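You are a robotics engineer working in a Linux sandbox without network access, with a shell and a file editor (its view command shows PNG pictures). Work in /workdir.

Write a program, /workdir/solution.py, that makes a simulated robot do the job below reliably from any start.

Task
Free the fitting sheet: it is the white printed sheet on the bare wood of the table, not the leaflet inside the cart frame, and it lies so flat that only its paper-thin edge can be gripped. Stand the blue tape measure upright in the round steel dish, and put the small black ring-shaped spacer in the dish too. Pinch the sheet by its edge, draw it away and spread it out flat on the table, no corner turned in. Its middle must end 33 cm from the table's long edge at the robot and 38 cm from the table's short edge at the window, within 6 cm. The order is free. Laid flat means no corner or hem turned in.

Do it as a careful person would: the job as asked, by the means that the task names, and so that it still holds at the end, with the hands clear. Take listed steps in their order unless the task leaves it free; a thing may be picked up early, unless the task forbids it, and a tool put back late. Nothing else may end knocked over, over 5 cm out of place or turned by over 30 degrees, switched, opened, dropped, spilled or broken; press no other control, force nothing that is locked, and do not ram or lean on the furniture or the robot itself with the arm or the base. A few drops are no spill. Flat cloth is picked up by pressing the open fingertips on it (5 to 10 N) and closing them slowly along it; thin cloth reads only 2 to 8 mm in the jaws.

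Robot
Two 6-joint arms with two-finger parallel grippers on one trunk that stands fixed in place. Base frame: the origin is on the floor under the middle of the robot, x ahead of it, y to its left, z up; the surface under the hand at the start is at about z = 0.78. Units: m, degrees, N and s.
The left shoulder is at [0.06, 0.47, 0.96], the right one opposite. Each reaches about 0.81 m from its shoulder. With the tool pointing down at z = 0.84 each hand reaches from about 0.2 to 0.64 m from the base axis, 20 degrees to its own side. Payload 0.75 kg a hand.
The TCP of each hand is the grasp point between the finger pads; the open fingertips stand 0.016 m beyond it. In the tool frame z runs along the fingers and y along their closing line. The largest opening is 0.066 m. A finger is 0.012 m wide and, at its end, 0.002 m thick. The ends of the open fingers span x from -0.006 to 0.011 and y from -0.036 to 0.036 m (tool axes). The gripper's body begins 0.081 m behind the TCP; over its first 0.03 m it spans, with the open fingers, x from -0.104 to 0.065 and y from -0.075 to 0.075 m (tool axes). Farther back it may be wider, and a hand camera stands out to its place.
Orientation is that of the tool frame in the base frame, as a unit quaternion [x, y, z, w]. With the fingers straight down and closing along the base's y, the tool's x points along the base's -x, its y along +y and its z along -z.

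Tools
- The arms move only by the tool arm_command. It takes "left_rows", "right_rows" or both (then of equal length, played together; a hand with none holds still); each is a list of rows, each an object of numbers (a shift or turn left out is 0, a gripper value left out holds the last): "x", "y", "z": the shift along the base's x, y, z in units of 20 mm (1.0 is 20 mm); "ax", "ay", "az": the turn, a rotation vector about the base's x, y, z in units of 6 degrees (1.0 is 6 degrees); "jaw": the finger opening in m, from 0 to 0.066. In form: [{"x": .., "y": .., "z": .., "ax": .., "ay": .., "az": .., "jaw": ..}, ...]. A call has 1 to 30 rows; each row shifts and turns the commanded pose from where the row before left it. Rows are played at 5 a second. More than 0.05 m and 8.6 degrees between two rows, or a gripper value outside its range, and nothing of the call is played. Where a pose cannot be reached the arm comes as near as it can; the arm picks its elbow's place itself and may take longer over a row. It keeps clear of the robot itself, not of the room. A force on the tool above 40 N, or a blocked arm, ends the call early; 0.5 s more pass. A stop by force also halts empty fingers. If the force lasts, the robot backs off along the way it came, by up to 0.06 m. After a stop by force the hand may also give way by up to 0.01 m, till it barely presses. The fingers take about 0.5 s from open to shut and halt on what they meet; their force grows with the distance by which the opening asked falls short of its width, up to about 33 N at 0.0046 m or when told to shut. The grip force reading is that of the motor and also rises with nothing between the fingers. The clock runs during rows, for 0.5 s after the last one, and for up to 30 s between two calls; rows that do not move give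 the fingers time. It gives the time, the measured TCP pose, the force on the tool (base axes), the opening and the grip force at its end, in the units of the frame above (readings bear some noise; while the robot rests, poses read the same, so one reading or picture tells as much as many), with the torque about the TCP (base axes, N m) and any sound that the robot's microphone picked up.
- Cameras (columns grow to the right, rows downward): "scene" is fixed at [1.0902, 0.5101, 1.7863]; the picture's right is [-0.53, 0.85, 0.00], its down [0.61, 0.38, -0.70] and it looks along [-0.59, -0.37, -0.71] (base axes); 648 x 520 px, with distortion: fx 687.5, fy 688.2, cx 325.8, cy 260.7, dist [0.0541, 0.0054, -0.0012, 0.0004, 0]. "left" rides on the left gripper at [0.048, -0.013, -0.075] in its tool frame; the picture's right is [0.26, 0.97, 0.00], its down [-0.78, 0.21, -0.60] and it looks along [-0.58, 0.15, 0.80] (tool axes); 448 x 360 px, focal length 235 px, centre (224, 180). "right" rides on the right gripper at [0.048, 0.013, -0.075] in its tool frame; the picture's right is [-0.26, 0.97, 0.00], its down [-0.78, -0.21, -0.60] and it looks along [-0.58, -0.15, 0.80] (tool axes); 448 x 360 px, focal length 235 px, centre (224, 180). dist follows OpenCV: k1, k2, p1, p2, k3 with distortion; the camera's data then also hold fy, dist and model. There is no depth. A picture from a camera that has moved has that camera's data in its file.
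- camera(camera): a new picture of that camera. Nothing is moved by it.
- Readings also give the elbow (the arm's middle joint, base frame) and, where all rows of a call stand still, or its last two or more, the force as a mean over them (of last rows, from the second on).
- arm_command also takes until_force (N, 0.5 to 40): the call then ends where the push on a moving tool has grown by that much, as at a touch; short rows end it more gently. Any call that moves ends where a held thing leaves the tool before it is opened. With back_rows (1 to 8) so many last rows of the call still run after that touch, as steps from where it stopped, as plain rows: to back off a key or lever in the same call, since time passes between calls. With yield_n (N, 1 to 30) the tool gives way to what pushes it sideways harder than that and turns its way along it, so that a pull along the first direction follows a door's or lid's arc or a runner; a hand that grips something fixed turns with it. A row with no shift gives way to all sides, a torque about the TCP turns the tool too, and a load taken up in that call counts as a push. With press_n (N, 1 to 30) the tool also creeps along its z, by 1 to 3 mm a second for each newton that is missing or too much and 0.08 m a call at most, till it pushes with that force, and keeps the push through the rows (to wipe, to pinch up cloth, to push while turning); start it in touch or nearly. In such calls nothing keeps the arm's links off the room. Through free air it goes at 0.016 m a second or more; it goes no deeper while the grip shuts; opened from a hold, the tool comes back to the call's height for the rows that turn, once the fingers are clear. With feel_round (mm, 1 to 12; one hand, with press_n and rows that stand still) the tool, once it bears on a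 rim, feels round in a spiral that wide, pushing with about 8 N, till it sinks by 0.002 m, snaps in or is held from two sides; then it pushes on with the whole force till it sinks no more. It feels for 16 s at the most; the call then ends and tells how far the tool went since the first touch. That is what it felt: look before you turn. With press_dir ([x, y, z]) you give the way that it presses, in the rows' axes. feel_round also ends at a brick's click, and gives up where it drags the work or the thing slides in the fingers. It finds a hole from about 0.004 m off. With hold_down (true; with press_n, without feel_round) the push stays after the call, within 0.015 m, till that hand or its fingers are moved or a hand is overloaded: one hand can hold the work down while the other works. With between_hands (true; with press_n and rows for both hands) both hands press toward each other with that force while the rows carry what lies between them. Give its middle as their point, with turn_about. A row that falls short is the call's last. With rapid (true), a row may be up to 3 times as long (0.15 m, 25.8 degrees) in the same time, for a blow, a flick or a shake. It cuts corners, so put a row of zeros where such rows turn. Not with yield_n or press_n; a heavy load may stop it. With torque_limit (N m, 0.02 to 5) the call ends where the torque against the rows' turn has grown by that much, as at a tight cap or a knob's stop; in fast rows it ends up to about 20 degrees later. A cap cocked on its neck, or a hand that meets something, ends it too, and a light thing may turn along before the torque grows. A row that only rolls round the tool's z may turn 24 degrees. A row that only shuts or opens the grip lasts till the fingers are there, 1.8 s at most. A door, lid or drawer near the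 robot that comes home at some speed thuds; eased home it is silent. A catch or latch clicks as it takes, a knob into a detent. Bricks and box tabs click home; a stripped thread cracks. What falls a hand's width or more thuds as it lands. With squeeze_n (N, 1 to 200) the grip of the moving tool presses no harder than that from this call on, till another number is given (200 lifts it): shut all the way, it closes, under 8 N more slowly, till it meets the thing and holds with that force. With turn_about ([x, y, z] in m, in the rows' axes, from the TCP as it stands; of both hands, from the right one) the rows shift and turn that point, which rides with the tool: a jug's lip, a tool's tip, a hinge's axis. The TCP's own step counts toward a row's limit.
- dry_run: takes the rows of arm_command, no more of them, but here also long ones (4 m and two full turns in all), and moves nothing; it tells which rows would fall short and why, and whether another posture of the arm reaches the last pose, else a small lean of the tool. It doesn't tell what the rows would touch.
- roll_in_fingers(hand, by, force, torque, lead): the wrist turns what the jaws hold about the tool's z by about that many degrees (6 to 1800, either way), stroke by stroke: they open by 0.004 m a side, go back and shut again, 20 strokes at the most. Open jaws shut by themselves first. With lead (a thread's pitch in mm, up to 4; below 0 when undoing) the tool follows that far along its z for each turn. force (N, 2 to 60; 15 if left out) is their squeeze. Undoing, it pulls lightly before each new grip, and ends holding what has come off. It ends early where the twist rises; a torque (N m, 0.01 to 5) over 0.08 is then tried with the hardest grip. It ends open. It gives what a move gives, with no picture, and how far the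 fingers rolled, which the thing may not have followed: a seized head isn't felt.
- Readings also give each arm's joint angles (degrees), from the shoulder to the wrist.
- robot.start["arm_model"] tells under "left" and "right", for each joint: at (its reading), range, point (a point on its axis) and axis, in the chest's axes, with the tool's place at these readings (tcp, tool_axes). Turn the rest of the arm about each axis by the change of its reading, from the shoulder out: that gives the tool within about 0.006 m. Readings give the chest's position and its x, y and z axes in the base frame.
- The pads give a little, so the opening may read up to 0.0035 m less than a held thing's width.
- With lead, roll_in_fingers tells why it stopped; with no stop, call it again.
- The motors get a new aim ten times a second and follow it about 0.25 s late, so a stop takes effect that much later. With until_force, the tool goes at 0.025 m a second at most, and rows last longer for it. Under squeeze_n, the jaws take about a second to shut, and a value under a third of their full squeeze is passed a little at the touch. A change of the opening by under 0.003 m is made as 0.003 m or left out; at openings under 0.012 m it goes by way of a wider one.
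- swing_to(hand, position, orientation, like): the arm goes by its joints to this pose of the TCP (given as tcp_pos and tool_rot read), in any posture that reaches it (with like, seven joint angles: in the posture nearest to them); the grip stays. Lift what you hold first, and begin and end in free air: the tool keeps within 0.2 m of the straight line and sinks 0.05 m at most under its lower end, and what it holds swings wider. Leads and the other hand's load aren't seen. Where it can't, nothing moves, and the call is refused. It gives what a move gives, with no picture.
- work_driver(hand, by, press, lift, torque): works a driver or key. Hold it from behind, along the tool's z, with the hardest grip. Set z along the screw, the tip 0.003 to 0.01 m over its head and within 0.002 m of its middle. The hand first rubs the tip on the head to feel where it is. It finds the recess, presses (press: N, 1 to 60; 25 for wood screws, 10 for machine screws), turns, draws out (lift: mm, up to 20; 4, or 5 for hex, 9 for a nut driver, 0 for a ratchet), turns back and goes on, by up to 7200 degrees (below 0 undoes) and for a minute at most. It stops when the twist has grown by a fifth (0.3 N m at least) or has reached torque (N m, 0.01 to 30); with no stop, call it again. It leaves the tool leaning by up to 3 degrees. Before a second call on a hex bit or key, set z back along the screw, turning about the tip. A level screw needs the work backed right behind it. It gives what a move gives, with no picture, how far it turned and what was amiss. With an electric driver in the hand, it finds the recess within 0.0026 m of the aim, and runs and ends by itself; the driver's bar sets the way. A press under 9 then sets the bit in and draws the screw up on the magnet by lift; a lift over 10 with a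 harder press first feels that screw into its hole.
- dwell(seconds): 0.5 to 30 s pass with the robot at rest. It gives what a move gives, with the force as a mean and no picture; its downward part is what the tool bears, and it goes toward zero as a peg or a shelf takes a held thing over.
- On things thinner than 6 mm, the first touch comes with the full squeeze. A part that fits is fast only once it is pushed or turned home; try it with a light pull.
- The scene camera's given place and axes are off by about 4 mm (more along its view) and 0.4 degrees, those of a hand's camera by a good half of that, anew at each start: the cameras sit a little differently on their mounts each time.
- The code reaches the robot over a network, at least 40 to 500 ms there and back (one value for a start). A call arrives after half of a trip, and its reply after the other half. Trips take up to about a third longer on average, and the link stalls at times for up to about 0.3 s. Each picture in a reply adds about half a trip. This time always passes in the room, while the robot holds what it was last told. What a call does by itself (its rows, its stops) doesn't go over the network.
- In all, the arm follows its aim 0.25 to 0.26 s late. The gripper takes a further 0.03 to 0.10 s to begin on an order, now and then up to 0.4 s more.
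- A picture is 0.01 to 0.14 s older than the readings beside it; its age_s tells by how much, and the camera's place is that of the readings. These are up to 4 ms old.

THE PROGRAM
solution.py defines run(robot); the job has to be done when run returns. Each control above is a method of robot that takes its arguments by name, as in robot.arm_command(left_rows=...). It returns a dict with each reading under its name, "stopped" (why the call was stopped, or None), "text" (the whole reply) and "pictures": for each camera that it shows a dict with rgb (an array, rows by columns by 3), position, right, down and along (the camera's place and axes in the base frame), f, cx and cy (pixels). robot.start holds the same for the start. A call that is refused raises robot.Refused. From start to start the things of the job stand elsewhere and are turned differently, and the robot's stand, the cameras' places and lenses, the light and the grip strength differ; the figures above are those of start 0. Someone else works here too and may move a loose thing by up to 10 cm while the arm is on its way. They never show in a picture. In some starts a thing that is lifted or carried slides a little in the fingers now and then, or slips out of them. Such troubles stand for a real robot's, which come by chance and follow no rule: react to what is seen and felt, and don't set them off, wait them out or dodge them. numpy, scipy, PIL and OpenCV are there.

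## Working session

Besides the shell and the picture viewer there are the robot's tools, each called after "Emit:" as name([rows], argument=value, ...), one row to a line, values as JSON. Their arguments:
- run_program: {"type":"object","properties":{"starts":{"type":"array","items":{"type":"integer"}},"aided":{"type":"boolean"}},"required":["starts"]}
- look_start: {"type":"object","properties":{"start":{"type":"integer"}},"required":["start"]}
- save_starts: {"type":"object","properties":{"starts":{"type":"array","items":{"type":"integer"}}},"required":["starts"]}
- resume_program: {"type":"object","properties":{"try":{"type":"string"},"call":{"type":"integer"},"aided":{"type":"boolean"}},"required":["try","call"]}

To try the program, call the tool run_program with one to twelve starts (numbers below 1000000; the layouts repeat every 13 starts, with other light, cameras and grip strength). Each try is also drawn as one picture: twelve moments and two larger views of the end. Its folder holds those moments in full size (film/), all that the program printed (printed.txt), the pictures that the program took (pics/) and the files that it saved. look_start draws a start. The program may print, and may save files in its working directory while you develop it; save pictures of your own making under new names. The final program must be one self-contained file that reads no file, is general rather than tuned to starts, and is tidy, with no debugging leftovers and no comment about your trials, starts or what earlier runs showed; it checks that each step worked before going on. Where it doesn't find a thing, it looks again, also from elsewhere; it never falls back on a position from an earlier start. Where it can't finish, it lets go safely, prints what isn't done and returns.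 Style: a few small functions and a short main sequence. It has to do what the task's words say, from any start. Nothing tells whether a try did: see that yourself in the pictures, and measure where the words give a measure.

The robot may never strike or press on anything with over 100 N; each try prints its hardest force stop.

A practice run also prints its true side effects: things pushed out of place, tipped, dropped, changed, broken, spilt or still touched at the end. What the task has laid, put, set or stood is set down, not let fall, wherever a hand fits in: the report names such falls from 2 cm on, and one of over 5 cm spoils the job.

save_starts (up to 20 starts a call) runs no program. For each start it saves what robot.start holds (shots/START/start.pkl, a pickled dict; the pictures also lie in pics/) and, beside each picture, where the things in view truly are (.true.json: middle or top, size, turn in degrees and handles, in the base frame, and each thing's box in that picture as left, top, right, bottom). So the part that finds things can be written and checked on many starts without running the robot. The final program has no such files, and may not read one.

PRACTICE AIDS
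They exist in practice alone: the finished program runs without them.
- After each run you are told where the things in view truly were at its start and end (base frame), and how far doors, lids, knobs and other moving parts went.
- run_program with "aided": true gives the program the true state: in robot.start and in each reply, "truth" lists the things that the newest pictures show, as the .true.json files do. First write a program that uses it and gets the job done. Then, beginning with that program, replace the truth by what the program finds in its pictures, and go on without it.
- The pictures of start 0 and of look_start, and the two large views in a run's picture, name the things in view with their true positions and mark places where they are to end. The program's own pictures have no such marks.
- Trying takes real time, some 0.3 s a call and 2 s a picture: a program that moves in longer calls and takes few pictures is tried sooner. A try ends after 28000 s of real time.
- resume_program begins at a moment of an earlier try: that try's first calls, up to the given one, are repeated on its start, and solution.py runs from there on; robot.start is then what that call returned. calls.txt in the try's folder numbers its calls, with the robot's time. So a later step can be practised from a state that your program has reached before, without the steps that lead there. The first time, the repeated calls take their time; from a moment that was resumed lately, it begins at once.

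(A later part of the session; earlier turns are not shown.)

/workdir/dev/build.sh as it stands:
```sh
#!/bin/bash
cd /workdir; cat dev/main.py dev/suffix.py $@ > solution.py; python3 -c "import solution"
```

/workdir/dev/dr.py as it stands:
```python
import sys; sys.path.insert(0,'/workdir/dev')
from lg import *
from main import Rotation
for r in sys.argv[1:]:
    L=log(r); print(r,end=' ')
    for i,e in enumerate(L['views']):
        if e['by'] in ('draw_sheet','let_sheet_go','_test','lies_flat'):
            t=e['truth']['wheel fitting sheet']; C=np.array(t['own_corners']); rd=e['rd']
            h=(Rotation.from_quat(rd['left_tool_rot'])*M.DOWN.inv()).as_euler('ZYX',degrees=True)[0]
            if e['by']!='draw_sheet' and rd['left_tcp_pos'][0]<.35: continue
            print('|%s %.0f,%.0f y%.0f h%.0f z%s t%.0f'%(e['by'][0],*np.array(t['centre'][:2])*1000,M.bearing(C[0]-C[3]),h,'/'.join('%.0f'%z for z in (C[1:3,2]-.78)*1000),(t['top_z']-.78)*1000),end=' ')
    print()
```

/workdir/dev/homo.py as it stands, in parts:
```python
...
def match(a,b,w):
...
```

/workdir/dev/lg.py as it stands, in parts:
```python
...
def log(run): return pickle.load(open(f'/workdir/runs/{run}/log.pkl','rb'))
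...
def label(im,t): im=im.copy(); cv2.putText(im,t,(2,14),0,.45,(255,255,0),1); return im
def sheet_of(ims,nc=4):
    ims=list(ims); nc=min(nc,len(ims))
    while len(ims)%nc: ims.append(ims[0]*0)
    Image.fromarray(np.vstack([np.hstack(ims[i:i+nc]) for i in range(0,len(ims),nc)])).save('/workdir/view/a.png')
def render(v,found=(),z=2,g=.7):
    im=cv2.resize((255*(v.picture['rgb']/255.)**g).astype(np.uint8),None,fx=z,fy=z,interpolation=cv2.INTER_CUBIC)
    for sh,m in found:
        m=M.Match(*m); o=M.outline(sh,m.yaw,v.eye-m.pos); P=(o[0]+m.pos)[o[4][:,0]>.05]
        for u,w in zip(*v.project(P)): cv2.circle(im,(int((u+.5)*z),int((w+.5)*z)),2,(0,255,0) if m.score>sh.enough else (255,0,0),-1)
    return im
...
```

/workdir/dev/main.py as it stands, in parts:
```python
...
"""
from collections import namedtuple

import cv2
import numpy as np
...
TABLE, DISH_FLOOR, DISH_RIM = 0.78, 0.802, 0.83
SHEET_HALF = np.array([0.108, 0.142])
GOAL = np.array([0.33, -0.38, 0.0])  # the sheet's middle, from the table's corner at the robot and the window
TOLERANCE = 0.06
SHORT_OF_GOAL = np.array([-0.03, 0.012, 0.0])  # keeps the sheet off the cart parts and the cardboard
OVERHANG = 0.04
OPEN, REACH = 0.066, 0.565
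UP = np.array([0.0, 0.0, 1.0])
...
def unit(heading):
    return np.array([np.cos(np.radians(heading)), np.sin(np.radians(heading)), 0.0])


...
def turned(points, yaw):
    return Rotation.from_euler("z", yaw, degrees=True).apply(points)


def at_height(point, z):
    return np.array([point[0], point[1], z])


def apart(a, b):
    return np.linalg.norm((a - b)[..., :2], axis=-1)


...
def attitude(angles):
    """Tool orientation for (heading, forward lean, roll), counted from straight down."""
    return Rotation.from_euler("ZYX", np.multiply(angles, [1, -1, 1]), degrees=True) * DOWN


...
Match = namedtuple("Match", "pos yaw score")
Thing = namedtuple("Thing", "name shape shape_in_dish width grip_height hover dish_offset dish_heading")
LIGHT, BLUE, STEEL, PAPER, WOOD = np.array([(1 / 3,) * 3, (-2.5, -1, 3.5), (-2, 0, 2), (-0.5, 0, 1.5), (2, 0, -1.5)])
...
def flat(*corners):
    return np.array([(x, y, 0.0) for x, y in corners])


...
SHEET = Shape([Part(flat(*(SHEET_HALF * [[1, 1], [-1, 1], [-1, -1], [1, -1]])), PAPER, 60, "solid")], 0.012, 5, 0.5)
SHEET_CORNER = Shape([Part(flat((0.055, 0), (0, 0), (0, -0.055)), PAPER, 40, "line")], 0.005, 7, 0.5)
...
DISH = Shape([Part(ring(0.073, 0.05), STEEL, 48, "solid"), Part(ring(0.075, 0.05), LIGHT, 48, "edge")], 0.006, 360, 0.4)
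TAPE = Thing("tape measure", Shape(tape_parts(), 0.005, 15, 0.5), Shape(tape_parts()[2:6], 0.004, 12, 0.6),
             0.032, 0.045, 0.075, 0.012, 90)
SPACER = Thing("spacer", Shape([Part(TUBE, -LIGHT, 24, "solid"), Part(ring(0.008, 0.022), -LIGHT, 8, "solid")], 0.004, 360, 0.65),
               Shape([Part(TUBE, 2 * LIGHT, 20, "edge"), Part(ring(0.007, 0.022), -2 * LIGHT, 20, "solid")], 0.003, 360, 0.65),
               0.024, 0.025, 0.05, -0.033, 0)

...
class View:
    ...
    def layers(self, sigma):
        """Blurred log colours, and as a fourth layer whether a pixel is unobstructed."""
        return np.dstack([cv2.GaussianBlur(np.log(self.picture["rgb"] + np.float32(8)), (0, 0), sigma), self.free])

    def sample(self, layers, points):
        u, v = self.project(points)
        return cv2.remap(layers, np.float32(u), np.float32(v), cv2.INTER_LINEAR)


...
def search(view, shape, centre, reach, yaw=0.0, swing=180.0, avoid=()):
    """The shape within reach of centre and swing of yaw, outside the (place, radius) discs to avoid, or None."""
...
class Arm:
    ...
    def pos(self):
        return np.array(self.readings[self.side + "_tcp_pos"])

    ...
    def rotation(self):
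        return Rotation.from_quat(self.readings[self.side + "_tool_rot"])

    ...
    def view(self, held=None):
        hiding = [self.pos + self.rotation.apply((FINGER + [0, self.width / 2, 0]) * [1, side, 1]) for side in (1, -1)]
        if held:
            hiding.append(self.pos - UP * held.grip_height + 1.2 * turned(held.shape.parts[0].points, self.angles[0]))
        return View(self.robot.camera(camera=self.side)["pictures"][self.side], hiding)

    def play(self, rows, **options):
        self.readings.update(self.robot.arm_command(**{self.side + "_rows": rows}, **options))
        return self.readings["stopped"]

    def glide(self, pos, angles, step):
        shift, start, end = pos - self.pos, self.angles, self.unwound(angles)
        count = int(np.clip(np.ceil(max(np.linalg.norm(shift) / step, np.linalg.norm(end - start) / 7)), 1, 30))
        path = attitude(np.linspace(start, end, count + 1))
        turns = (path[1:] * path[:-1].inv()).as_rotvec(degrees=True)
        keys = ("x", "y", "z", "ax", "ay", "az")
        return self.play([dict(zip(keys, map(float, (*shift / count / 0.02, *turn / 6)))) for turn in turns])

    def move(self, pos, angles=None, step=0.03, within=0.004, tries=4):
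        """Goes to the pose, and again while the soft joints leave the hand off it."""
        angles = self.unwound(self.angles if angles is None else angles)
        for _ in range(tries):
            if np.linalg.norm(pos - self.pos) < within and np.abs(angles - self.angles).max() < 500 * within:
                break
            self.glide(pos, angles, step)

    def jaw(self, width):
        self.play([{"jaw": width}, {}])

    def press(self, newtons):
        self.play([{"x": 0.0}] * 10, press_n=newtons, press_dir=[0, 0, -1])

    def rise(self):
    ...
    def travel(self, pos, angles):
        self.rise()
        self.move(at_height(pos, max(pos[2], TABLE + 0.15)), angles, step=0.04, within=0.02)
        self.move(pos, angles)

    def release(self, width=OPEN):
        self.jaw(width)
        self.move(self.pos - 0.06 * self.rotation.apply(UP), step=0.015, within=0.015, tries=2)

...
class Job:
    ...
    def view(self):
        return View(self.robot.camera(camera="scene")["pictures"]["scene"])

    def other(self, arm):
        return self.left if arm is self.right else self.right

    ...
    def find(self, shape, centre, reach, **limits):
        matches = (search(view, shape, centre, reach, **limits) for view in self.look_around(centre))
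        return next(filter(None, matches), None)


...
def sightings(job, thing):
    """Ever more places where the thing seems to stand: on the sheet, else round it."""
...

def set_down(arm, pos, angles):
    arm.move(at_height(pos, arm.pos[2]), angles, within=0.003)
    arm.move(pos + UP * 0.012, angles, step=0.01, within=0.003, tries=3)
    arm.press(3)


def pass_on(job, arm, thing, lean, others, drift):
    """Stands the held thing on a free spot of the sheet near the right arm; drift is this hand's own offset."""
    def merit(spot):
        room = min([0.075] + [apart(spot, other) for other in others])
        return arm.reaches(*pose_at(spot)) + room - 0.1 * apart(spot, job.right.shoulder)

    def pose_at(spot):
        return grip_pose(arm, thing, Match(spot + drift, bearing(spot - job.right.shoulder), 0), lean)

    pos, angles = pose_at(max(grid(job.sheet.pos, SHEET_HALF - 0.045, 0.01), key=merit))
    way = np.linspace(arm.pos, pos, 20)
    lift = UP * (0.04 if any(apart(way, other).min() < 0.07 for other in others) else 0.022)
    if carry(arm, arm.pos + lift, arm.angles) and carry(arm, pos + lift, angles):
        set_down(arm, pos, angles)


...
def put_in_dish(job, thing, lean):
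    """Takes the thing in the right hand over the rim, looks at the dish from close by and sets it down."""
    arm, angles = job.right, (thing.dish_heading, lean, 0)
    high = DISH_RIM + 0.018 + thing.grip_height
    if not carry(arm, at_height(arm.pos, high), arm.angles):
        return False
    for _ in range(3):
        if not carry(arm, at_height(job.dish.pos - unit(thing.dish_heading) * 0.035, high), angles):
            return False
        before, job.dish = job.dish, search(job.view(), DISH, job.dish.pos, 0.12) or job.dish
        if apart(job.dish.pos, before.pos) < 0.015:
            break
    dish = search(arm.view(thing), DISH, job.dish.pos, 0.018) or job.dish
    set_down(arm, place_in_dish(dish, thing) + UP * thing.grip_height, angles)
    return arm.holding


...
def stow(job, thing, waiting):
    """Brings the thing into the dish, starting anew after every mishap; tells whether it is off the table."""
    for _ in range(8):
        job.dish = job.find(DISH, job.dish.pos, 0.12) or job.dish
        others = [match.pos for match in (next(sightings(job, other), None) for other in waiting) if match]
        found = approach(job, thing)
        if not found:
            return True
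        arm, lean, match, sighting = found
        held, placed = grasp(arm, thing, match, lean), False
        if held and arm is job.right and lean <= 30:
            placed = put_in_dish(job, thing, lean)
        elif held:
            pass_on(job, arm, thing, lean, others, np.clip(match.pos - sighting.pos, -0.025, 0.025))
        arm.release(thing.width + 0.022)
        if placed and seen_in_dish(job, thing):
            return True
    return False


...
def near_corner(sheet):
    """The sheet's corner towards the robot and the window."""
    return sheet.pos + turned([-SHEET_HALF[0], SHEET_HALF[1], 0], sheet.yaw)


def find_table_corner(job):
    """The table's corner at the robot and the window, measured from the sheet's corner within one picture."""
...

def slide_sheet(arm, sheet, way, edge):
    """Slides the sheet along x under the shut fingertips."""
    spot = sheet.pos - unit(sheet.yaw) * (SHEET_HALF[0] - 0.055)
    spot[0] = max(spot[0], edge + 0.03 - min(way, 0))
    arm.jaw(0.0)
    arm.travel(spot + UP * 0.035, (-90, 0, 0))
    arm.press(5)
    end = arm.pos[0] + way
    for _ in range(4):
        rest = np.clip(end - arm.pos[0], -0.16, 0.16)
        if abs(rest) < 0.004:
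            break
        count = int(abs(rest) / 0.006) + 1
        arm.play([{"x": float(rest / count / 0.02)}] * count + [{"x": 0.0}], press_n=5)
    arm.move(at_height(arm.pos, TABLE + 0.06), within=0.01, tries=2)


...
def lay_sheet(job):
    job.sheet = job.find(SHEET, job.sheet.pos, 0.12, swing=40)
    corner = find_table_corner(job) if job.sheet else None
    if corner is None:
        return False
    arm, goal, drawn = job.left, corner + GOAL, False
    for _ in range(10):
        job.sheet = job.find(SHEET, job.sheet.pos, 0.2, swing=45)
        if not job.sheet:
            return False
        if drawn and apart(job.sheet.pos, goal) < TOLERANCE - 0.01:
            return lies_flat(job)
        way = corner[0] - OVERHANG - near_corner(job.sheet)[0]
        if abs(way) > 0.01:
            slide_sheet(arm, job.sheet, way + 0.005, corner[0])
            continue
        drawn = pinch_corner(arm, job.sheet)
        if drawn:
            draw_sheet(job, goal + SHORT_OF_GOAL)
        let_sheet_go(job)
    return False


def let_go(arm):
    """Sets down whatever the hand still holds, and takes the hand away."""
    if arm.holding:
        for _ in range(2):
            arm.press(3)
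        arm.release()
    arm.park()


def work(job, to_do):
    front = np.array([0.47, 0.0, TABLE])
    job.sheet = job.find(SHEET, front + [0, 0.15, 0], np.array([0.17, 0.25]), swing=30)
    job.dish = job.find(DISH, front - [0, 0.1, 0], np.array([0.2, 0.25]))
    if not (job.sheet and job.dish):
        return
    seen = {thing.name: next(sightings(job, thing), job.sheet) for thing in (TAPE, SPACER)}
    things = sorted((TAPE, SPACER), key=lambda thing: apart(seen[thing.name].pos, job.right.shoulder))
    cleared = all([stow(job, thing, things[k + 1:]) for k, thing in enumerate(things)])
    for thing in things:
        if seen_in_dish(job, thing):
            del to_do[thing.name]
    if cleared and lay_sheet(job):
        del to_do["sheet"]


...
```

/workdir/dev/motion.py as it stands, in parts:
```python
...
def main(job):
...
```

Emit:
resume_program(try="061_start3", call=154, aided=true)

```text
start 3: the program ran to its end; ended at 216 s after 23 calls; force stops 0; side effects: none; picture: runs/063_start3/film.png
truly, at the start (base frame, m): tape measure middle [0.367, 0.205, 0.814], turned 169.0 degrees; parts dish top [0.38, -0.19, 0.802], turned 90.0 degrees; wheel spacer middle [0.479, 0.034, 0.791], turned 86.0 degrees; wheel fitting sheet middle [0.415, 0.085, 0.78], its own corners [[0.533, -0.049, 0.78], [0.513, 0.234, 0.78], [0.297, 0.219, 0.78], [0.317, -0.064, 0.78]], 100% lying open; assembly table right end top [0.61, 0.09, 0.78], turned 90.0 degrees; steel parts dish middle [0.38, -0.19, 0.809], turned 90.0 degrees; lock nut middle [0.513, -0.268, 0.849], turned 90.0 degrees; tow handle middle [0.762, 0.35, 0.793], turned 90.0 degrees
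truly, at the end (base frame, m): tape measure middle [0.391, -0.189, 0.836], turned 89.0 degrees; parts dish top [0.38, -0.19, 0.802], turned 90.0 degrees; wheel spacer middle [0.347, -0.189, 0.813], turned 17.0 degrees; wheel fitting sheet middle [0.585, 0.101, 0.78], its own corners [[0.706, -0.031, 0.78], [0.68, 0.252, 0.78], [0.465, 0.232, 0.783], [0.491, -0.051, 0.78]], 100% lying open; assembly table right end top [0.61, 0.09, 0.78], turned 90.0 degrees; steel parts dish middle [0.38, -0.19, 0.809], turned 90.0 degrees; lock nut middle [0.513, -0.268, 0.849], turned 90.0 degrees
VAR height=.040,low=.04
dra stops 0
```

Emit:
resume_program(try="061_start3", call=154, aided=true)

```text
start 3: the program ran to its end; ended at 216 s after 23 calls; force stops 0; side effects: none; picture: runs/064_start3/film.png
truly, at the start (base frame, m): tape measure middle [0.367, 0.205, 0.814], turned 169.0 degrees; parts dish top [0.38, -0.19, 0.802], turned 90.0 degrees; wheel spacer middle [0.479, 0.034, 0.791], turned 86.0 degrees; wheel fitting sheet middle [0.415, 0.085, 0.78], its own corners [[0.533, -0.049, 0.78], [0.513, 0.234, 0.78], [0.297, 0.219, 0.78], [0.317, -0.064, 0.78]], 100% lying open; assembly table right end top [0.61, 0.09, 0.78], turned 90.0 degrees; steel parts dish middle [0.38, -0.19, 0.809], turned 90.0 degrees; lock nut middle [0.513, -0.268, 0.849], turned 90.0 degrees; tow handle middle [0.762, 0.35, 0.793], turned 90.0 degrees
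truly, at the end (base frame, m): tape measure middle [0.391, -0.189, 0.836], turned 89.0 degrees; parts dish top [0.38, -0.19, 0.802], turned 90.0 degrees; wheel spacer middle [0.347, -0.189, 0.813], turned 17.0 degrees; wheel fitting sheet middle [0.584, 0.102, 0.78], its own corners [[0.703, -0.031, 0.78], [0.68, 0.253, 0.78], [0.465, 0.235, 0.784], [0.488, -0.048, 0.78]], 100% lying open; assembly table right end top [0.61, 0.09, 0.78], turned 90.0 degrees; steel parts dish middle [0.38, -0.19, 0.809], turned 90.0 degrees; lock nut middle [0.513, -0.268, 0.849], turned 90.0 degrees
VAR height=.040,low=.036,roll2=44
dra stops 0
```

Emit:
resume_program(try="061_start3", call=154, aided=true)

```text
start 3: the program ran to its end; ended at 216 s after 23 calls; force stops 0; side effects: none; picture: runs/065_start3/film.png
truly, at the start (base frame, m): tape measure middle [0.367, 0.205, 0.814], turned 169.0 degrees; parts dish top [0.38, -0.19, 0.802], turned 90.0 degrees; wheel spacer middle [0.479, 0.034, 0.791], turned 86.0 degrees; wheel fitting sheet middle [0.415, 0.085, 0.78], its own corners [[0.533, -0.049, 0.78], [0.513, 0.234, 0.78], [0.297, 0.219, 0.78], [0.317, -0.064, 0.78]], 100% lying open; assembly table right end top [0.61, 0.09, 0.78], turned 90.0 degrees; steel parts dish middle [0.38, -0.19, 0.809], turned 90.0 degrees; lock nut middle [0.513, -0.268, 0.849], turned 90.0 degrees; tow handle middle [0.762, 0.35, 0.793], turned 90.0 degrees
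truly, at the end (base frame, m): tape measure middle [0.391, -0.189, 0.836], turned 89.0 degrees; parts dish top [0.38, -0.19, 0.802], turned 90.0 degrees; wheel spacer middle [0.347, -0.189, 0.813], turned 17.0 degrees; wheel fitting sheet middle [0.58, 0.112, 0.78], its own corners [[0.691, -0.028, 0.78], [0.686, 0.256, 0.78], [0.47, 0.252, 0.78], [0.475, -0.032, 0.78]], 100% lying open; assembly table right end top [0.61, 0.09, 0.78], turned 90.0 degrees; steel parts dish middle [0.38, -0.19, 0.809], turned 90.0 degrees; lock nut middle [0.513, -0.268, 0.849], turned 90.0 degrees
VAR height=.056,low=.056
dra stops 0
```

```bash
cd /workdir && python3 dev/dr.py $(ls runs | tail -3)
```

```text
063_start3 |d 371,79 y6 h32 z9/42 t42 |d 381,93 y2 h29 z8/37 t37 |d 427,97 y0 h28 z1/38 t38 |d 475,95 y1 h31 z7/39 t39 |d 530,98 y2 h34 z7/40 t40 |d 586,103 y5 h35 z10/38 t38 |l 586,101 y5 h35 z0/20 t20 |l 585,101 y5 h35 z0/3 t3 
064_start3 |d 370,79 y6 h33 z7/42 t42 |d 383,94 y3 h30 z20/37 t37 |d 424,87 y-2 h30 z4/37 t37 |d 478,95 y0 h34 z11/39 t39 |d 532,102 y1 h35 z11/40 t40 |d 584,103 y5 h37 z9/38 t38 |l 584,102 y5 h37 z0/16 t16 |l 584,102 y5 h37 z0/4 t4 
065_start3 |d 366,84 y6 h33 z2/55 t55 |d 375,88 y-1 h28 z4/59 t59 |d 405,82 y-11 h34 z20/56 t56 |d 456,82 y-13 h42 z35/55 t55 |d 531,96 y-5 h50 z36/56 t56 |d 578,113 y-1 h55 z38/54 t54 |l 580,112 y1 h56 z0/0 t0 |l 580,112 y1 h56 z0/0 t0 
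```

```bash
cd /workdir && printf 'height=.044,low=.044\nheight=.042,low=.042,roll2=42\nheight=.042,low=.042,roll2=42\n' > dev/queue.txt
```

```text
(no output)
```

Emit:
resume_program(try="061_start3", call=154, aided=true)

```text
start 3: the program ran to its end; ended at 216 s after 23 calls; force stops 0; side effects: none; picture: runs/066_start3/film.png
truly, at the start (base frame, m): tape measure middle [0.367, 0.205, 0.814], turned 169.0 degrees; parts dish top [0.38, -0.19, 0.802], turned 90.0 degrees; wheel spacer middle [0.479, 0.034, 0.791], turned 86.0 degrees; wheel fitting sheet middle [0.415, 0.085, 0.78], its own corners [[0.533, -0.049, 0.78], [0.513, 0.234, 0.78], [0.297, 0.219, 0.78], [0.317, -0.064, 0.78]], 100% lying open; assembly table right end top [0.61, 0.09, 0.78], turned 90.0 degrees; steel parts dish middle [0.38, -0.19, 0.809], turned 90.0 degrees; lock nut middle [0.513, -0.268, 0.849], turned 90.0 degrees; tow handle middle [0.762, 0.35, 0.793], turned 90.0 degrees
truly, at the end (base frame, m): tape measure middle [0.391, -0.189, 0.836], turned 89.0 degrees; parts dish top [0.38, -0.19, 0.802], turned 90.0 degrees; wheel spacer middle [0.347, -0.189, 0.813], turned 17.0 degrees; wheel fitting sheet middle [0.585, 0.101, 0.78], its own corners [[0.704, -0.032, 0.78], [0.681, 0.251, 0.78], [0.466, 0.234, 0.78], [0.489, -0.049, 0.78]], 100% lying open; assembly table right end top [0.61, 0.09, 0.78], turned 90.0 degrees; steel parts dish middle [0.38, -0.19, 0.809], turned 90.0 degrees; lock nut middle [0.513, -0.268, 0.849], turned 90.0 degrees
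VAR height=.044,low=.044
dra stops 0
```

Emit:
resume_program(try="061_start3", call=154, aided=true)

```text
start 3: the program ran to its end; ended at 218 s after 24 calls; force stops 0; side effects: none; picture: runs/067_start3/film.png
truly, at the start (base frame, m): tape measure middle [0.367, 0.205, 0.814], turned 169.0 degrees; parts dish top [0.38, -0.19, 0.802], turned 90.0 degrees; wheel spacer middle [0.479, 0.034, 0.791], turned 86.0 degrees; wheel fitting sheet middle [0.415, 0.085, 0.78], its own corners [[0.533, -0.049, 0.78], [0.513, 0.234, 0.78], [0.297, 0.219, 0.78], [0.317, -0.064, 0.78]], 100% lying open; assembly table right end top [0.61, 0.09, 0.78], turned 90.0 degrees; steel parts dish middle [0.38, -0.19, 0.809], turned 90.0 degrees; lock nut middle [0.513, -0.268, 0.849], turned 90.0 degrees; tow handle middle [0.762, 0.35, 0.793], turned 90.0 degrees
truly, at the end (base frame, m): tape measure middle [0.391, -0.189, 0.836], turned 89.0 degrees; parts dish top [0.38, -0.19, 0.802], turned 90.0 degrees; wheel spacer middle [0.347, -0.189, 0.813], turned 17.0 degrees; wheel fitting sheet middle [0.583, 0.102, 0.78], its own corners [[0.698, -0.035, 0.78], [0.683, 0.249, 0.78], [0.468, 0.238, 0.78], [0.482, -0.046, 0.78]], 100% lying open; assembly table right end top [0.61, 0.09, 0.78], turned 90.0 degrees; steel parts dish middle [0.38, -0.19, 0.809], turned 90.0 degrees; lock nut middle [0.513, -0.268, 0.849], turned 90.0 degrees
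VAR height=.042,low=.042,roll2=42
dra stops 0
```

Emit:
resume_program(try="061_start8", call=150, aided=true)

```text
start 8: the program ran to its end; ended at 257 s after 24 calls; force stops 0; side effects: none; picture: runs/068_start8/film.png
truly, at the start (base frame, m): tape measure middle [0.332, 0.044, 0.814], turned -81.0 degrees; parts dish top [0.38, -0.19, 0.802], turned 90.0 degrees; wheel spacer middle [0.429, 0.102, 0.791], turned 131.0 degrees; wheel fitting sheet middle [0.415, 0.085, 0.78], its own corners [[0.533, -0.049, 0.78], [0.513, 0.234, 0.78], [0.297, 0.219, 0.78], [0.317, -0.064, 0.78]], 100% lying open; assembly table right end top [0.61, 0.09, 0.78], turned 90.0 degrees; steel parts dish middle [0.38, -0.19, 0.809], turned 90.0 degrees; lock nut middle [0.512, -0.268, 0.849], turned 90.0 degrees
truly, at the end (base frame, m): tape measure middle [0.393, -0.192, 0.836], turned -92.0 degrees; parts dish top [0.38, -0.19, 0.802], turned 90.0 degrees; wheel spacer middle [0.345, -0.194, 0.813], turned 47.0 degrees; wheel fitting sheet middle [0.579, 0.099, 0.78], its own corners [[0.693, -0.039, 0.78], [0.681, 0.245, 0.78], [0.466, 0.236, 0.785], [0.477, -0.048, 0.78]], 100% lying open; assembly table right end top [0.61, 0.09, 0.78], turned 90.0 degrees; steel parts dish middle [0.38, -0.19, 0.809], turned 90.0 degrees; lock nut middle [0.512, -0.268, 0.849], turned 90.0 degrees
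VAR height=.042,low=.042,roll2=42
dra stops 0
```

```bash
cd /workdir && python3 dev/dr.py $(ls runs | tail -3)
```

```text
066_start3 |d 370,79 y6 h32 z2/48 t48 |d 377,89 y-1 h30 z20/42 t42 |d 416,92 y-7 h31 z18/44 t44 |d 489,107 y6 h39 z20/42 t42 |d 531,100 y1 h37 z16/43 t43 |d 584,102 y3 h39 z19/43 t43 |l 585,101 y5 h39 z0/23 t23 |l 585,101 y5 h39 z0/0 t0 
067_start3 |d 370,80 y6 h32 z4/44 t44 |d 382,87 y1 h31 z5/41 t41 |d 431,88 y0 h32 z5/40 t40 |d 481,92 y-1 h35 z15/42 t42 |d 537,103 y4 h38 z12/40 t40 |d 583,102 y2 h36 z12/41 t41 |l 583,102 y3 h36 z0/19 t19 |l 583,102 y3 h36 z0/0 t0 
068_start8 |d 359,79 y3 h27 z6/41 t41 |d 376,93 y1 h28 z20/38 t38 |d 418,84 y-4 h29 z6/38 t38 |d 484,100 y4 h37 z10/41 t41 |d 536,104 y6 h36 z6/36 t36 |d 579,99 y2 h33 z9/37 t37 |l 579,99 y2 h33 z0/17 t17 |l 579,99 y2 h33 z0/5 t5 
```

```bash
cd /workdir && python3 - <<'E'
import sys; sys.path.insert(0,'/workdir/dev')
from lg import *
from main import Rotation
ims=[]
for r in '062_start4 062_start11 061_start1 061_start3 061_start8'.split():
    L=log(r)
    for i,e in enumerate(L['views']):
        if e['by']=='put_in_dish' and 'dist' not in e['picture']:
            rd=e['rd']; w=rd['right_grip_width']; t=e['truth']['tape measure' if w>.027 else 'wheel spacer']
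            ims.append(label(render(view(e),z=1,g=.55)[60:,50:400],r[1:]+' dz%.0f'%((t['centre'][2]-rd['right_tcp_pos'][2])*1000)))
sheet_of(ims,5)
E
```

```text
(no output)
```

View /workdir/view/a.png

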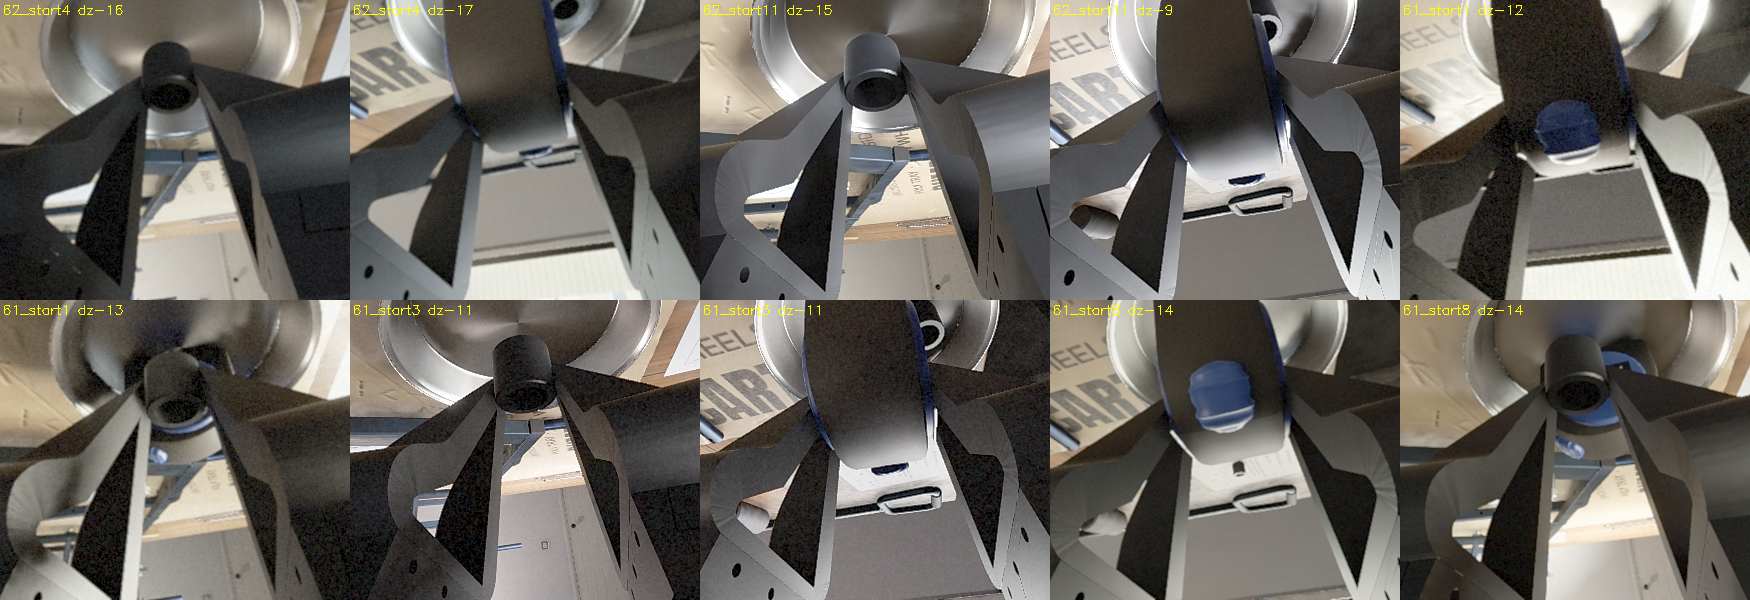

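```bash
cd /workdir && cp dev/main.py dev/main_062.py && python3 - <<'E'
s=open('/workdir/dev/main.py').read()
def rep(a,b):
    global s
    assert s.count(a)==1,(s.count(a),a); s=s.replace(a,b)
rep('Thing = namedtuple("Thing", "name shape shape_in_dish width grip_height hover dish_offset dish_heading")',
    'Thing = namedtuple("Thing", "name shape shape_in_dish width height grip_height clearance hover dish_offset dish_heading")')
rep("             0.032, 0.045, 0.075, 0.012, 90)","             width=0.032, height=0.067, grip_height=0.045, clearance=0.03, hover=0.075, dish_offset=0.012, dish_heading=90)")
rep("               0.024, 0.025, 0.05, -0.033, 0)","               width=0.024, height=0.022, grip_height=0.025, clearance=0.018, hover=0.05, dish_offset=-0.033, dish_heading=0)")
rep('''            self.glide(pos, angles, step)

''','''            if self.glide(pos, angles, step):
                break

''')
rep('''        self.play([{"x": 0.0}] * 10, press_n=newtons, press_dir=[0, 0, -1])
''','''        """Creeps straight down till the hand, or what it holds, bears on something."""
        for _ in range(4):
            before = self.pos[2]
            if self.play([{"x": 0.0}] * 10, press_n=newtons, press_dir=[0, 0, -1]) or before - self.pos[2] < 0.02:
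                break
''')
rep('''def set_down(arm, pos, angles):
    arm.move(at_height(pos, arm.pos[2]), angles, within=0.003)
    arm.move(pos + UP * 0.012, angles, step=0.01, within=0.003, tries=3)
''','''def set_down(arm, thing, pos, angles):
    """Feels for the ground over the last stretch, since the thing may have slid in the fingers."""
    arm.move(at_height(pos, arm.pos[2]), angles, within=0.003)
    arm.move(pos + UP * thing.clearance, angles, step=0.01, within=0.003, tries=3)
''')
rep("[apart(spot, other) for other in others])","[apart(spot, place) for _, place in others])")
rep('''    lift = UP * (0.04 if any(apart(way, other).min() < 0.07 for other in others) else 0.022)
''','''    lift = UP * (thing.clearance + max([0.01] + [other.height for other, place in others if apart(way, place).min() < 0.07]))
''')
rep("        set_down(arm, pos, angles)","        set_down(arm, thing, pos, angles)")
rep("high = DISH_RIM + 0.018 + thing.grip_height","high = DISH_RIM + thing.clearance + thing.grip_height")
rep("    set_down(arm, place_in_dish","    set_down(arm, thing, place_in_dish")
rep('''        job.dish = job.find(DISH, job.dish.pos, 0.12) or job.dish
        others = [match.pos for match in (next(sightings(job, other), None) for other in waiting) if match]
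''','''        job.dish = job.find(DISH, job.dish.pos, 0.12) or job.dish
        job.sheet = search(job.view(), SHEET, job.sheet.pos, 0.12, job.sheet.yaw, 30) or job.sheet
        others = [(other, match.pos) for other in waiting for match in islice(sightings(job, other), 1)]
''')
rep("from collections import namedtuple\n","from collections import namedtuple\nfrom itertools import islice\n")
a=s.index("def slide_sheet"); b=s.index("def let_go(arm)")
s=s[:a]+'''def slide_sheet(arm, sheet, target, edge):
    """Slides and turns the sheet under the shut fingertips, which stay over the table, towards the target."""
    turn = np.clip(target.yaw - sheet.yaw, -30, 30)
    inward = np.array([max(edge + 0.03 - min(sheet.pos[0], target.pos[0]), -0.053), 0, 0])
    spot, end = sheet.pos + inward, target.pos + turned(inward, turn)
    arm.jaw(0.0)
    arm.travel(spot + UP * 0.03, (-90 - turn / 2, 0, 0))
    arm.press(5)
    end += arm.pos - spot
    for _ in range(4):
        rest = np.clip(end - arm.pos, -0.16, 0.16)
        if apart(end, arm.pos) < 0.005 and not turn:
            break
        count = int(max(np.abs(rest).max() / 0.006, abs(turn) / 2)) + 1
        row = dict(x=float(rest[0] / count / 0.02), y=float(rest[1] / count / 0.02), az=float(turn / count / 6))
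        arm.play([row] * count + [{"x": 0.0}], press_n=5)
        turn = 0
    arm.move(at_height(arm.pos, TABLE + 0.06), within=0.01, tries=2)


def off_pad_middle(arm):
    """How far across the lower finger's pad (tool x) the paper's corner rests from its middle."""
    view = arm.view()
    across, along = np.meshgrid(np.arange(-0.02, 0.025, 0.0005), np.arange(0.014, -0.02, -0.0005))
    pad = np.stack([across, np.full_like(across, arm.width / 2), along], -1)
    white = view.sample(view.layers(0.7), arm.pos + pad @ arm.rotation.as_matrix().T)[..., :3] @ PAPER
    seed = white[0].argmax()
    patches = cv2.connectedComponents(np.uint8(white > white[0, seed] - 0.7))[1]
    return across.flat[np.argmax((patches == patches[0, seed]) * (1 + across - along))] - PAD_MIDDLE


def centre_on_pad(arm):
    for _ in range(3):
        off = off_pad_middle(arm)
        if abs(off) < 0.002:
            break
        arm.glide(arm.pos + arm.rotation.apply([np.clip(off, -0.006, 0.006), 0, 0]), arm.angles, 0.002)


def pinch_corner(arm, sheet):
    """Scoops the overhanging corner up with the lower finger and shuts the hand on the sheet's two faces."""
    angles, opening = np.array([sheet.yaw + 28, 0, -32]), 0.06
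    tool = attitude(angles)

    def place(gap, depth):
        lower_tip = corner.pos + turned([PAD_MIDDLE, gap, 0], angles[0]) + tool.apply(UP) * depth
        return lower_tip - tool.apply([0, opening / 2, 0.016])

    corner = Match(near_corner(sheet) + UP * 0.001, sheet.yaw, 0)
    arm.jaw(opening)
    arm.travel(place(0.014, -0.022), angles)
    for gap, depth in ((0.014, -0.012), (0.012, 0.019), (0.0, 0.019)):
        corner = search(arm.view(), SHEET_CORNER, corner.pos, 0.035, corner.yaw, 14)
        if not corner:
            return False
        arm.move(place(gap, depth), angles, step=0.008, within=0.0015)
    for width, rise in ((0.045, 0.01), (0.028, 0.018), (0.014, 0.012), (0.0, 0.004)):
        widths = np.linspace(arm.width, width, max(int((arm.width - width) / 0.0035), 1) + 1)[1:]
        if arm.play([{"jaw": float(w), "z": rise / len(widths) / 0.02} for w in widths] + [{}]):
            arm.jaw(width)
        if width > 0.02:
            centre_on_pad(arm)
    return arm.width > PAPER_IN_JAWS


def draw_sheet(job, aim):
    """Leads the pinched sheet to the aim, low over the table, steering by the fixed camera."""
    arm, sheet = job.left, job.sheet
    angles, height = arm.angles, TABLE + 0.045
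    arm.move(at_height(arm.pos, height), angles, step=0.008, within=0.003, tries=2)
    for share in (0.1, 0.25, 0.33, 0.5, 1.0):
        sheet = search(job.view(), SHEET, sheet.pos, 0.06, sheet.yaw, 20) or sheet
        turn = np.clip(SHEET_YAW - sheet.yaw, -8, 8)
        centre = arm.pos + turned(sheet.pos - arm.pos, turn)
        shift = (aim - centre) * [share, 0.7, 0]
        angles[0] += turn
        arm.move(at_height(arm.pos + shift, height), angles, step=0.012, within=0.005, tries=2)
        sheet = Match(at_height(centre + shift, TABLE), sheet.yaw + turn, 0)
        if arm.width < PAPER_IN_JAWS:
            break
    job.sheet = sheet


def let_sheet_go(arm):
    """Opens the hand slowly and draws it off the corner."""
    arm.play([{"jaw": float(w)} for w in np.linspace(0.012, 0.045, 8)] + [{}])
    arm.move(arm.pos + 0.035 * unit(arm.angles[0] + 90) + 0.015 * UP, step=0.006, within=0.008, tries=2)


def lies_flat(job):
    """Whether all four corners show where those of the spread sheet belong."""
    view, sheet = job.view(), job.sheet
    corners = [(sheet.pos + turned([*SHEET_HALF * signs, 0], sheet.yaw), sheet.yaw + 90 * k)
               for k, signs in enumerate(([-1, 1], [-1, -1], [1, -1], [1, 1]))]
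    return all([search(view, SHEET_CORNER, pos, 0.005, yaw, 0) for pos, yaw in corners])


def lay_sheet(job, corner):
    """Slides a corner of the sheet over the table's edge, pinches it and draws the sheet to its place."""
    arm, goal, drawn = job.left, corner + GOAL, False
    overhanging = Match(np.array([corner[0] + SHEET_HALF[0] - OVERHANG, goal[1], TABLE]), SHEET_YAW, 0)
    for _ in range(12):
        job.sheet = job.find(SHEET, job.sheet.pos, 0.2, swing=90)
        if not job.sheet:
            return False
        if drawn and apart(job.sheet.pos, goal) < TOLERANCE - 0.01:
            return lies_flat(job)
        off = np.abs(near_corner(job.sheet) - near_corner(overhanging))
        if off[0] > 0.011 or off[1] > 0.025 or abs(job.sheet.yaw - SHEET_YAW) > 8:
            slide_sheet(arm, job.sheet, overhanging, corner[0])
            continue
        drawn = pinch_corner(arm, job.sheet)
        if drawn:
            draw_sheet(job, goal + SHORT_OF_GOAL)
        let_sheet_go(arm)
    return False


'''+s[b:]
rep("OVERHANG = 0.04\n","OVERHANG, SHEET_YAW = 0.028, 4.0\nPAD_MIDDLE, PAPER_IN_JAWS = 0.005, 0.0005\n")
rep('''        for _ in range(2):
            arm.press(3)
        arm.release()''','''        arm.press(3)
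        arm.release()''')
rep('''    seen = {thing.name''','''    corner = find_table_corner(job)
    seen = {thing.name''')
rep("    if cleared and lay_sheet(job):","    if cleared and corner is not None and lay_sheet(job, corner):")
open('/workdir/dev/main.py','w').write(s)
E
cat > dev/t13.py <<'E'
import sys,glob; sys.path.insert(0,'/workdir/dev')
from lg import *
from main import Rotation
class A:
    def __init__(s,e): s.e=e; rd=e['rd']; s.pos=np.array(rd['left_tcp_pos']); s.rotation=Rotation.from_quat(rd['left_tool_rot']); s.width=rd['left_grip_width']
    def view(s): return view(s.e)
for r in sys.argv[1:]:
    L=log(r); print(r,' '.join('w%.0f:%.1f'%(A(e).width*1000,M.off_pad_middle(A(e))*1000) for e in L['views'] if e['by'] in('pinch_corner','off_pad_middle') and .02<e['rd']['left_grip_width']<.05))
E
python3 dev/t13.py 062_start4 062_start11 061_start{1,2,3,4,8}; dev/build.sh
```

```text
062_start4 w44:-8.5 w27:-9.5 w45:-6.5 w28:-10.0 w45:-7.5 w28:-10.0 w45:-7.5 w28:-9.5 w45:-8.5 w28:-8.5 w45:-8.5 w28:-8.0 w45:-7.0 w28:-9.5
062_start11 w45:5.0 w28:9.5
061_start1 w45:-7.5 w28:-8.0
061_start2 w45:3.5 w28:4.5
061_start3 w45:-2.5 w28:-3.5
061_start4 w45:-6.0 w28:-10.0 w45:-9.5 w28:-8.0 w45:-8.0 w28:-11.5
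061_start8 w46:-4.0 w28:-4.5
```

Emit:
run_program(starts=[104,109,110,111,113,114,116], aided=true)

```text
start 104: the program ran to its end; ended at 394 s after 329 calls; force stops 0; side effects: none; picture: runs/069_start104/film.png
truly, at the start (base frame, m): tape measure middle [0.447, 0.099, 0.814], turned -138.0 degrees; parts dish top [0.38, -0.14, 0.802], turned 90.0 degrees; wheel spacer middle [0.373, 0.06, 0.791], turned -141.0 degrees; wheel fitting sheet middle [0.415, 0.135, 0.78], its own corners [[0.533, 0.001, 0.78], [0.513, 0.284, 0.78], [0.297, 0.269, 0.78], [0.317, -0.014, 0.78]], 100% lying open; assembly table right end top [0.61, 0.14, 0.78], turned 90.0 degrees; steel parts dish middle [0.38, -0.14, 0.809], turned 90.0 degrees; lock nut middle [0.513, -0.218, 0.849], turned 90.0 degrees; lock nut middle [0.333, -0.542, 0.849], turned 90.0 degrees
truly, at the end (base frame, m): tape measure middle [0.387, -0.141, 0.836], turned 96.0 degrees; parts dish top [0.38, -0.14, 0.802], turned 90.0 degrees; wheel spacer middle [0.347, -0.139, 0.813], turned 156.0 degrees; wheel fitting sheet middle [0.586, 0.158, 0.78], its own corners [[0.703, 0.025, 0.783], [0.683, 0.308, 0.78], [0.467, 0.292, 0.78], [0.488, 0.009, 0.78]], 100% lying open; assembly table right end top [0.61, 0.14, 0.78], turned 90.0 degrees; steel parts dish middle [0.38, -0.14, 0.809], turned 90.0 degrees; lock nut middle [0.513, -0.218, 0.849], turned 90.0 degrees; lock nut middle [0.333, -0.542, 0.849], turned 90.0 degrees
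fin+ hov+ gra+ set put+ see+ sto+ hov+ gra+ set pas hov+ gra+ set put+ see+ sto+ see+ see+ sli pin- pin- pin+ dra sli sli pin+ dra lie+ stops 0

start 109: the program ran to its end; ended at 239 s after 180 calls; force stops 0; side effects: none; picture: runs/069_start109/film.png
truly, at the start (base frame, m): tape measure middle [0.333, 0.233, 0.814], turned 15.0 degrees; parts dish top [0.38, -0.14, 0.802], turned 90.0 degrees; wheel spacer middle [0.479, 0.004, 0.791], turned -67.0 degrees; wheel fitting sheet middle [0.415, 0.135, 0.78], its own corners [[0.533, 0.001, 0.78], [0.513, 0.284, 0.78], [0.297, 0.269, 0.78], [0.317, -0.014, 0.78]], 100% lying open; assembly table right end top [0.61, 0.14, 0.78], turned 90.0 degrees; steel parts dish middle [0.38, -0.14, 0.809], turned 90.0 degrees; lock nut middle [0.512, -0.218, 0.849], turned 90.0 degrees; tow handle middle [0.763, 0.4, 0.793], turned 90.0 degrees
truly, at the end (base frame, m): tape measure middle [0.397, -0.144, 0.836], turned -92.0 degrees; wheel spacer middle [0.353, -0.143, 0.813], turned -111.0 degrees; wheel fitting sheet middle [0.582, 0.147, 0.78], its own corners [[0.704, 0.017, 0.78], [0.675, 0.299, 0.78], [0.46, 0.278, 0.78], [0.489, -0.005, 0.78]], 100% lying open; assembly table right end top [0.61, 0.14, 0.78], turned 90.0 degrees; steel parts dish middle [0.38, -0.14, 0.809], turned 90.0 degrees; lock nut middle [0.512, -0.218, 0.849], turned 90.0 degrees
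Not done: the sheet is not seen flat at its place.
fin+ hov+ gra+ set put+ see+ sto+ hov+ gra+ set pas hov+ gra+ set put+ see+ sto+ see+ see+ sli pin+ dra lie- stops 0

start 110: the program ran to its end; ended at 1148 s after 765 calls; force stops 0; side effects: none; picture: runs/069_start110/film.png
truly, at the start (base frame, m): tape measure middle [0.367, 0.173, 0.814], turned 39.0 degrees; parts dish top [0.38, -0.14, 0.802], turned 90.0 degrees; wheel spacer middle [0.377, 0.079, 0.791], turned 33.0 degrees; wheel fitting sheet middle [0.415, 0.135, 0.78], its own corners [[0.533, 0.001, 0.78], [0.513, 0.284, 0.78], [0.297, 0.269, 0.78], [0.317, -0.014, 0.78]], 100% lying open; assembly table right end top [0.61, 0.14, 0.78], turned 90.0 degrees; steel parts dish middle [0.38, -0.14, 0.809], turned 90.0 degrees; lock nut middle [0.512, -0.218, 0.849], turned 90.0 degrees
truly, at the end (base frame, m): tape measure middle [0.398, -0.123, 0.836], turned -89.0 degrees; wheel spacer middle [0.506, 0.159, 0.791], turned -15.0 degrees; wheel fitting sheet middle [0.514, 0.149, 0.78], its own corners [[0.461, -0.021, 0.78], [0.692, 0.143, 0.78], [0.567, 0.319, 0.782], [0.335, 0.154, 0.78]], 100% lying open; assembly table right end top [0.61, 0.14, 0.78], turned 90.0 degrees; steel parts dish middle [0.38, -0.14, 0.809], turned 90.0 degrees; lock nut middle [0.512, -0.218, 0.849], turned 90.0 degrees
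Not done: the spacer is not seen in the dish.
Not done: the sheet is not seen flat at its place.
fin+ hov hov hov hov hov hov hov hov hov+ gra- hov hov hov hov hov hov sto+ hov+ gra+ set pas hov+ gra+ set put+ see+ sto+ see- see+ sli pin- pin- pin- pin- pin- pin- pin- pin- pin- pin- pin+ dra stops 0

start 111: the program ran to its end; ended at 754 s after 661 calls; force stops 0; side effects: tape measure tipped; tape measure was let fall 4 cm into its place; picture: runs/069_start111/film.png
truly, at the start (base frame, m): tape measure middle [0.456, 0.156, 0.814], turned 43.0 degrees; parts dish top [0.38, -0.14, 0.802], turned 90.0 degrees; wheel spacer middle [0.474, 0.057, 0.791], turned -69.0 degrees; wheel fitting sheet middle [0.415, 0.135, 0.78], its own corners [[0.533, 0.001, 0.78], [0.513, 0.284, 0.78], [0.297, 0.269, 0.78], [0.317, -0.014, 0.78]], 100% lying open; assembly table right end top [0.61, 0.14, 0.78], turned 90.0 degrees; steel parts dish middle [0.38, -0.14, 0.809], turned 90.0 degrees; lock nut middle [0.512, -0.218, 0.849], turned 90.0 degrees
truly, at the end (base frame, m): tape measure middle [0.299, 0.024, 0.796], turned -99.0 degrees; parts dish top [0.38, -0.14, 0.802], turned 90.0 degrees; wheel spacer middle [0.381, 0.158, 0.791], turned 166.0 degrees; wheel fitting sheet middle [0.412, 0.138, 0.78], its own corners [[0.517, -0.006, 0.78], [0.522, 0.278, 0.78], [0.307, 0.282, 0.78], [0.301, -0.002, 0.78]], 100% lying open; assembly table right end top [0.61, 0.14, 0.78], turned 90.0 degrees; steel parts dish middle [0.38, -0.14, 0.809], turned 90.0 degrees; lock nut middle [0.512, -0.218, 0.849], turned 90.0 degrees
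Not done: the tape measure is not seen standing in the dish.
Not done: the spacer is not seen in the dish.
Not done: the sheet is not seen flat at its place.
fin+ hov+ gra+ set pas hov+ gra- hov+ gra- hov+ gra- hov hov+ gra+ set pas hov+ gra- hov+ gra- hov+ gra- sto- hov+ gra+ pas hov+ gra+ set pas hov+ gra+ put- hov hov hov+ gra- hov hov hov+ gra- hov hov hov+ gra- hov hov hov+ gra- hov hov hov hov hov hov+ gra- sto- see- see- stops 2

start 113: the program ran to its end; ended at 783 s after 602 calls; force stops 0; side effects: none; picture: runs/069_start113/film.png
truly, at the start (base frame, m): tape measure middle [0.349, 0.246, 0.814], turned -165.0 degrees; parts dish top [0.38, -0.14, 0.802], turned 90.0 degrees; wheel spacer middle [0.364, 0.129, 0.791], turned -128.0 degrees; wheel fitting sheet middle [0.415, 0.135, 0.78], its own corners [[0.533, 0.001, 0.78], [0.513, 0.284, 0.78], [0.297, 0.269, 0.78], [0.317, -0.014, 0.78]], 100% lying open; assembly table right end top [0.61, 0.14, 0.78], turned 90.0 degrees; steel parts dish middle [0.38, -0.14, 0.809], turned 90.0 degrees; lock nut middle [0.512, -0.218, 0.849], turned 90.0 degrees; tow handle middle [0.763, 0.4, 0.793], turned 90.0 degrees; rubber mallet middle [0.9, 0.245, 0.809], turned -177.0 degrees
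truly, at the end (base frame, m): tape measure middle [0.394, -0.141, 0.836], turned 90.0 degrees; parts dish top [0.38, -0.14, 0.802], turned 90.0 degrees; wheel fitting sheet middle [0.356, 0.144, 0.78], its own corners [[0.474, 0.011, 0.78], [0.453, 0.294, 0.78], [0.238, 0.278, 0.778], [0.258, -0.005, 0.78]], 100% lying open; assembly table right end top [0.61, 0.14, 0.78], turned 90.0 degrees; steel parts dish middle [0.38, -0.14, 0.809], turned 90.0 degrees; lock nut middle [0.512, -0.218, 0.849], turned 90.0 degrees
Not done: the sheet is not seen flat at its place.
fin+ hov+ gra+ set pas hov+ gra+ set put+ see+ sto+ hov+ gra+ set pas hov+ gra+ set put+ see+ sto+ see+ see+ sli pin- pin- pin- pin- pin- pin- pin- pin- pin- pin- pin- stops 0

start 114: the program ran to its end; ended at 371 s after 262 calls; force stops 4, the hardest at 43 N; side effects: none; picture: runs/069_start114/film.png
truly, at the start (base frame, m): tape measure middle [0.307, 0.281, 0.814], turned 45.0 degrees; parts dish top [0.38, -0.09, 0.802], turned 90.0 degrees; wheel spacer middle [0.513, 0.054, 0.791], turned 73.0 degrees; wheel fitting sheet middle [0.415, 0.185, 0.78], its own corners [[0.533, 0.051, 0.78], [0.513, 0.334, 0.78], [0.297, 0.319, 0.78], [0.317, 0.036, 0.78]], 100% lying open; assembly table right end top [0.61, 0.19, 0.78], turned 90.0 degrees; steel parts dish middle [0.38, -0.09, 0.809], turned 90.0 degrees; lock nut middle [0.513, -0.168, 0.849], turned 90.0 degrees; tow handle middle [0.762, 0.45, 0.793], turned 90.0 degrees
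truly, at the end (base frame, m): tape measure middle [0.395, -0.099, 0.836], turned 92.0 degrees; wheel spacer middle [0.349, -0.089, 0.813], turned -21.0 degrees; assembly table right end top [0.61, 0.19, 0.78], turned 90.0 degrees; steel parts dish middle [0.38, -0.09, 0.809], turned 90.0 degrees; lock nut middle [0.513, -0.168, 0.849], turned 90.0 degrees
Not done: the sheet is not seen flat at its place.
fin+ hov+ gra+ set pas hov+ gra+ set put+ see+ sto+ hov+ gra- hov hov+ gra+ set pas hov+ gra+ set put+ see+ sto+ see+ see+ sli sli stops 4

start 116: the program ran to its end; ended at 681 s after 627 calls; force stops 0; side effects: none; picture: runs/069_start116/film.png
truly, at the start (base frame, m): tape measure middle [0.423, 0.082, 0.814], turned -57.0 degrees; parts dish top [0.38, -0.14, 0.802], turned 90.0 degrees; wheel spacer middle [0.459, 0.16, 0.791], turned 158.0 degrees; wheel fitting sheet middle [0.415, 0.135, 0.78], its own corners [[0.533, 0.001, 0.78], [0.513, 0.284, 0.78], [0.297, 0.269, 0.78], [0.317, -0.014, 0.78]], 100% lying open; assembly table right end top [0.61, 0.14, 0.78], turned 90.0 degrees; steel parts dish middle [0.38, -0.14, 0.809], turned 90.0 degrees; lock nut middle [0.512, -0.218, 0.849], turned 90.0 degrees
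truly, at the end (base frame, m): tape measure middle [0.385, -0.126, 0.836], turned -86.0 degrees; parts dish top [0.38, -0.14, 0.802], turned 90.0 degrees; wheel spacer middle [0.343, -0.145, 0.813], turned 88.0 degrees; wheel fitting sheet middle [0.356, 0.142, 0.78], its own corners [[0.472, 0.007, 0.78], [0.455, 0.291, 0.78], [0.24, 0.278, 0.778], [0.257, -0.006, 0.779]], 100% lying open; assembly table right end top [0.61, 0.14, 0.78], turned 90.0 degrees; steel parts dish middle [0.38, -0.14, 0.809], turned 90.0 degrees; lock nut middle [0.512, -0.218, 0.849], turned 90.0 degrees
Not done: the sheet is not seen flat at its place.
fin+ hov+ gra+ set pas hov+ gra+ set put+ see+ sto+ hov+ gra+ set pas hov+ gra+ set put+ see+ sto+ see+ see+ sli pin- pin- pin- pin- pin- pin- pin- pin- pin- pin- pin- stops 0
```

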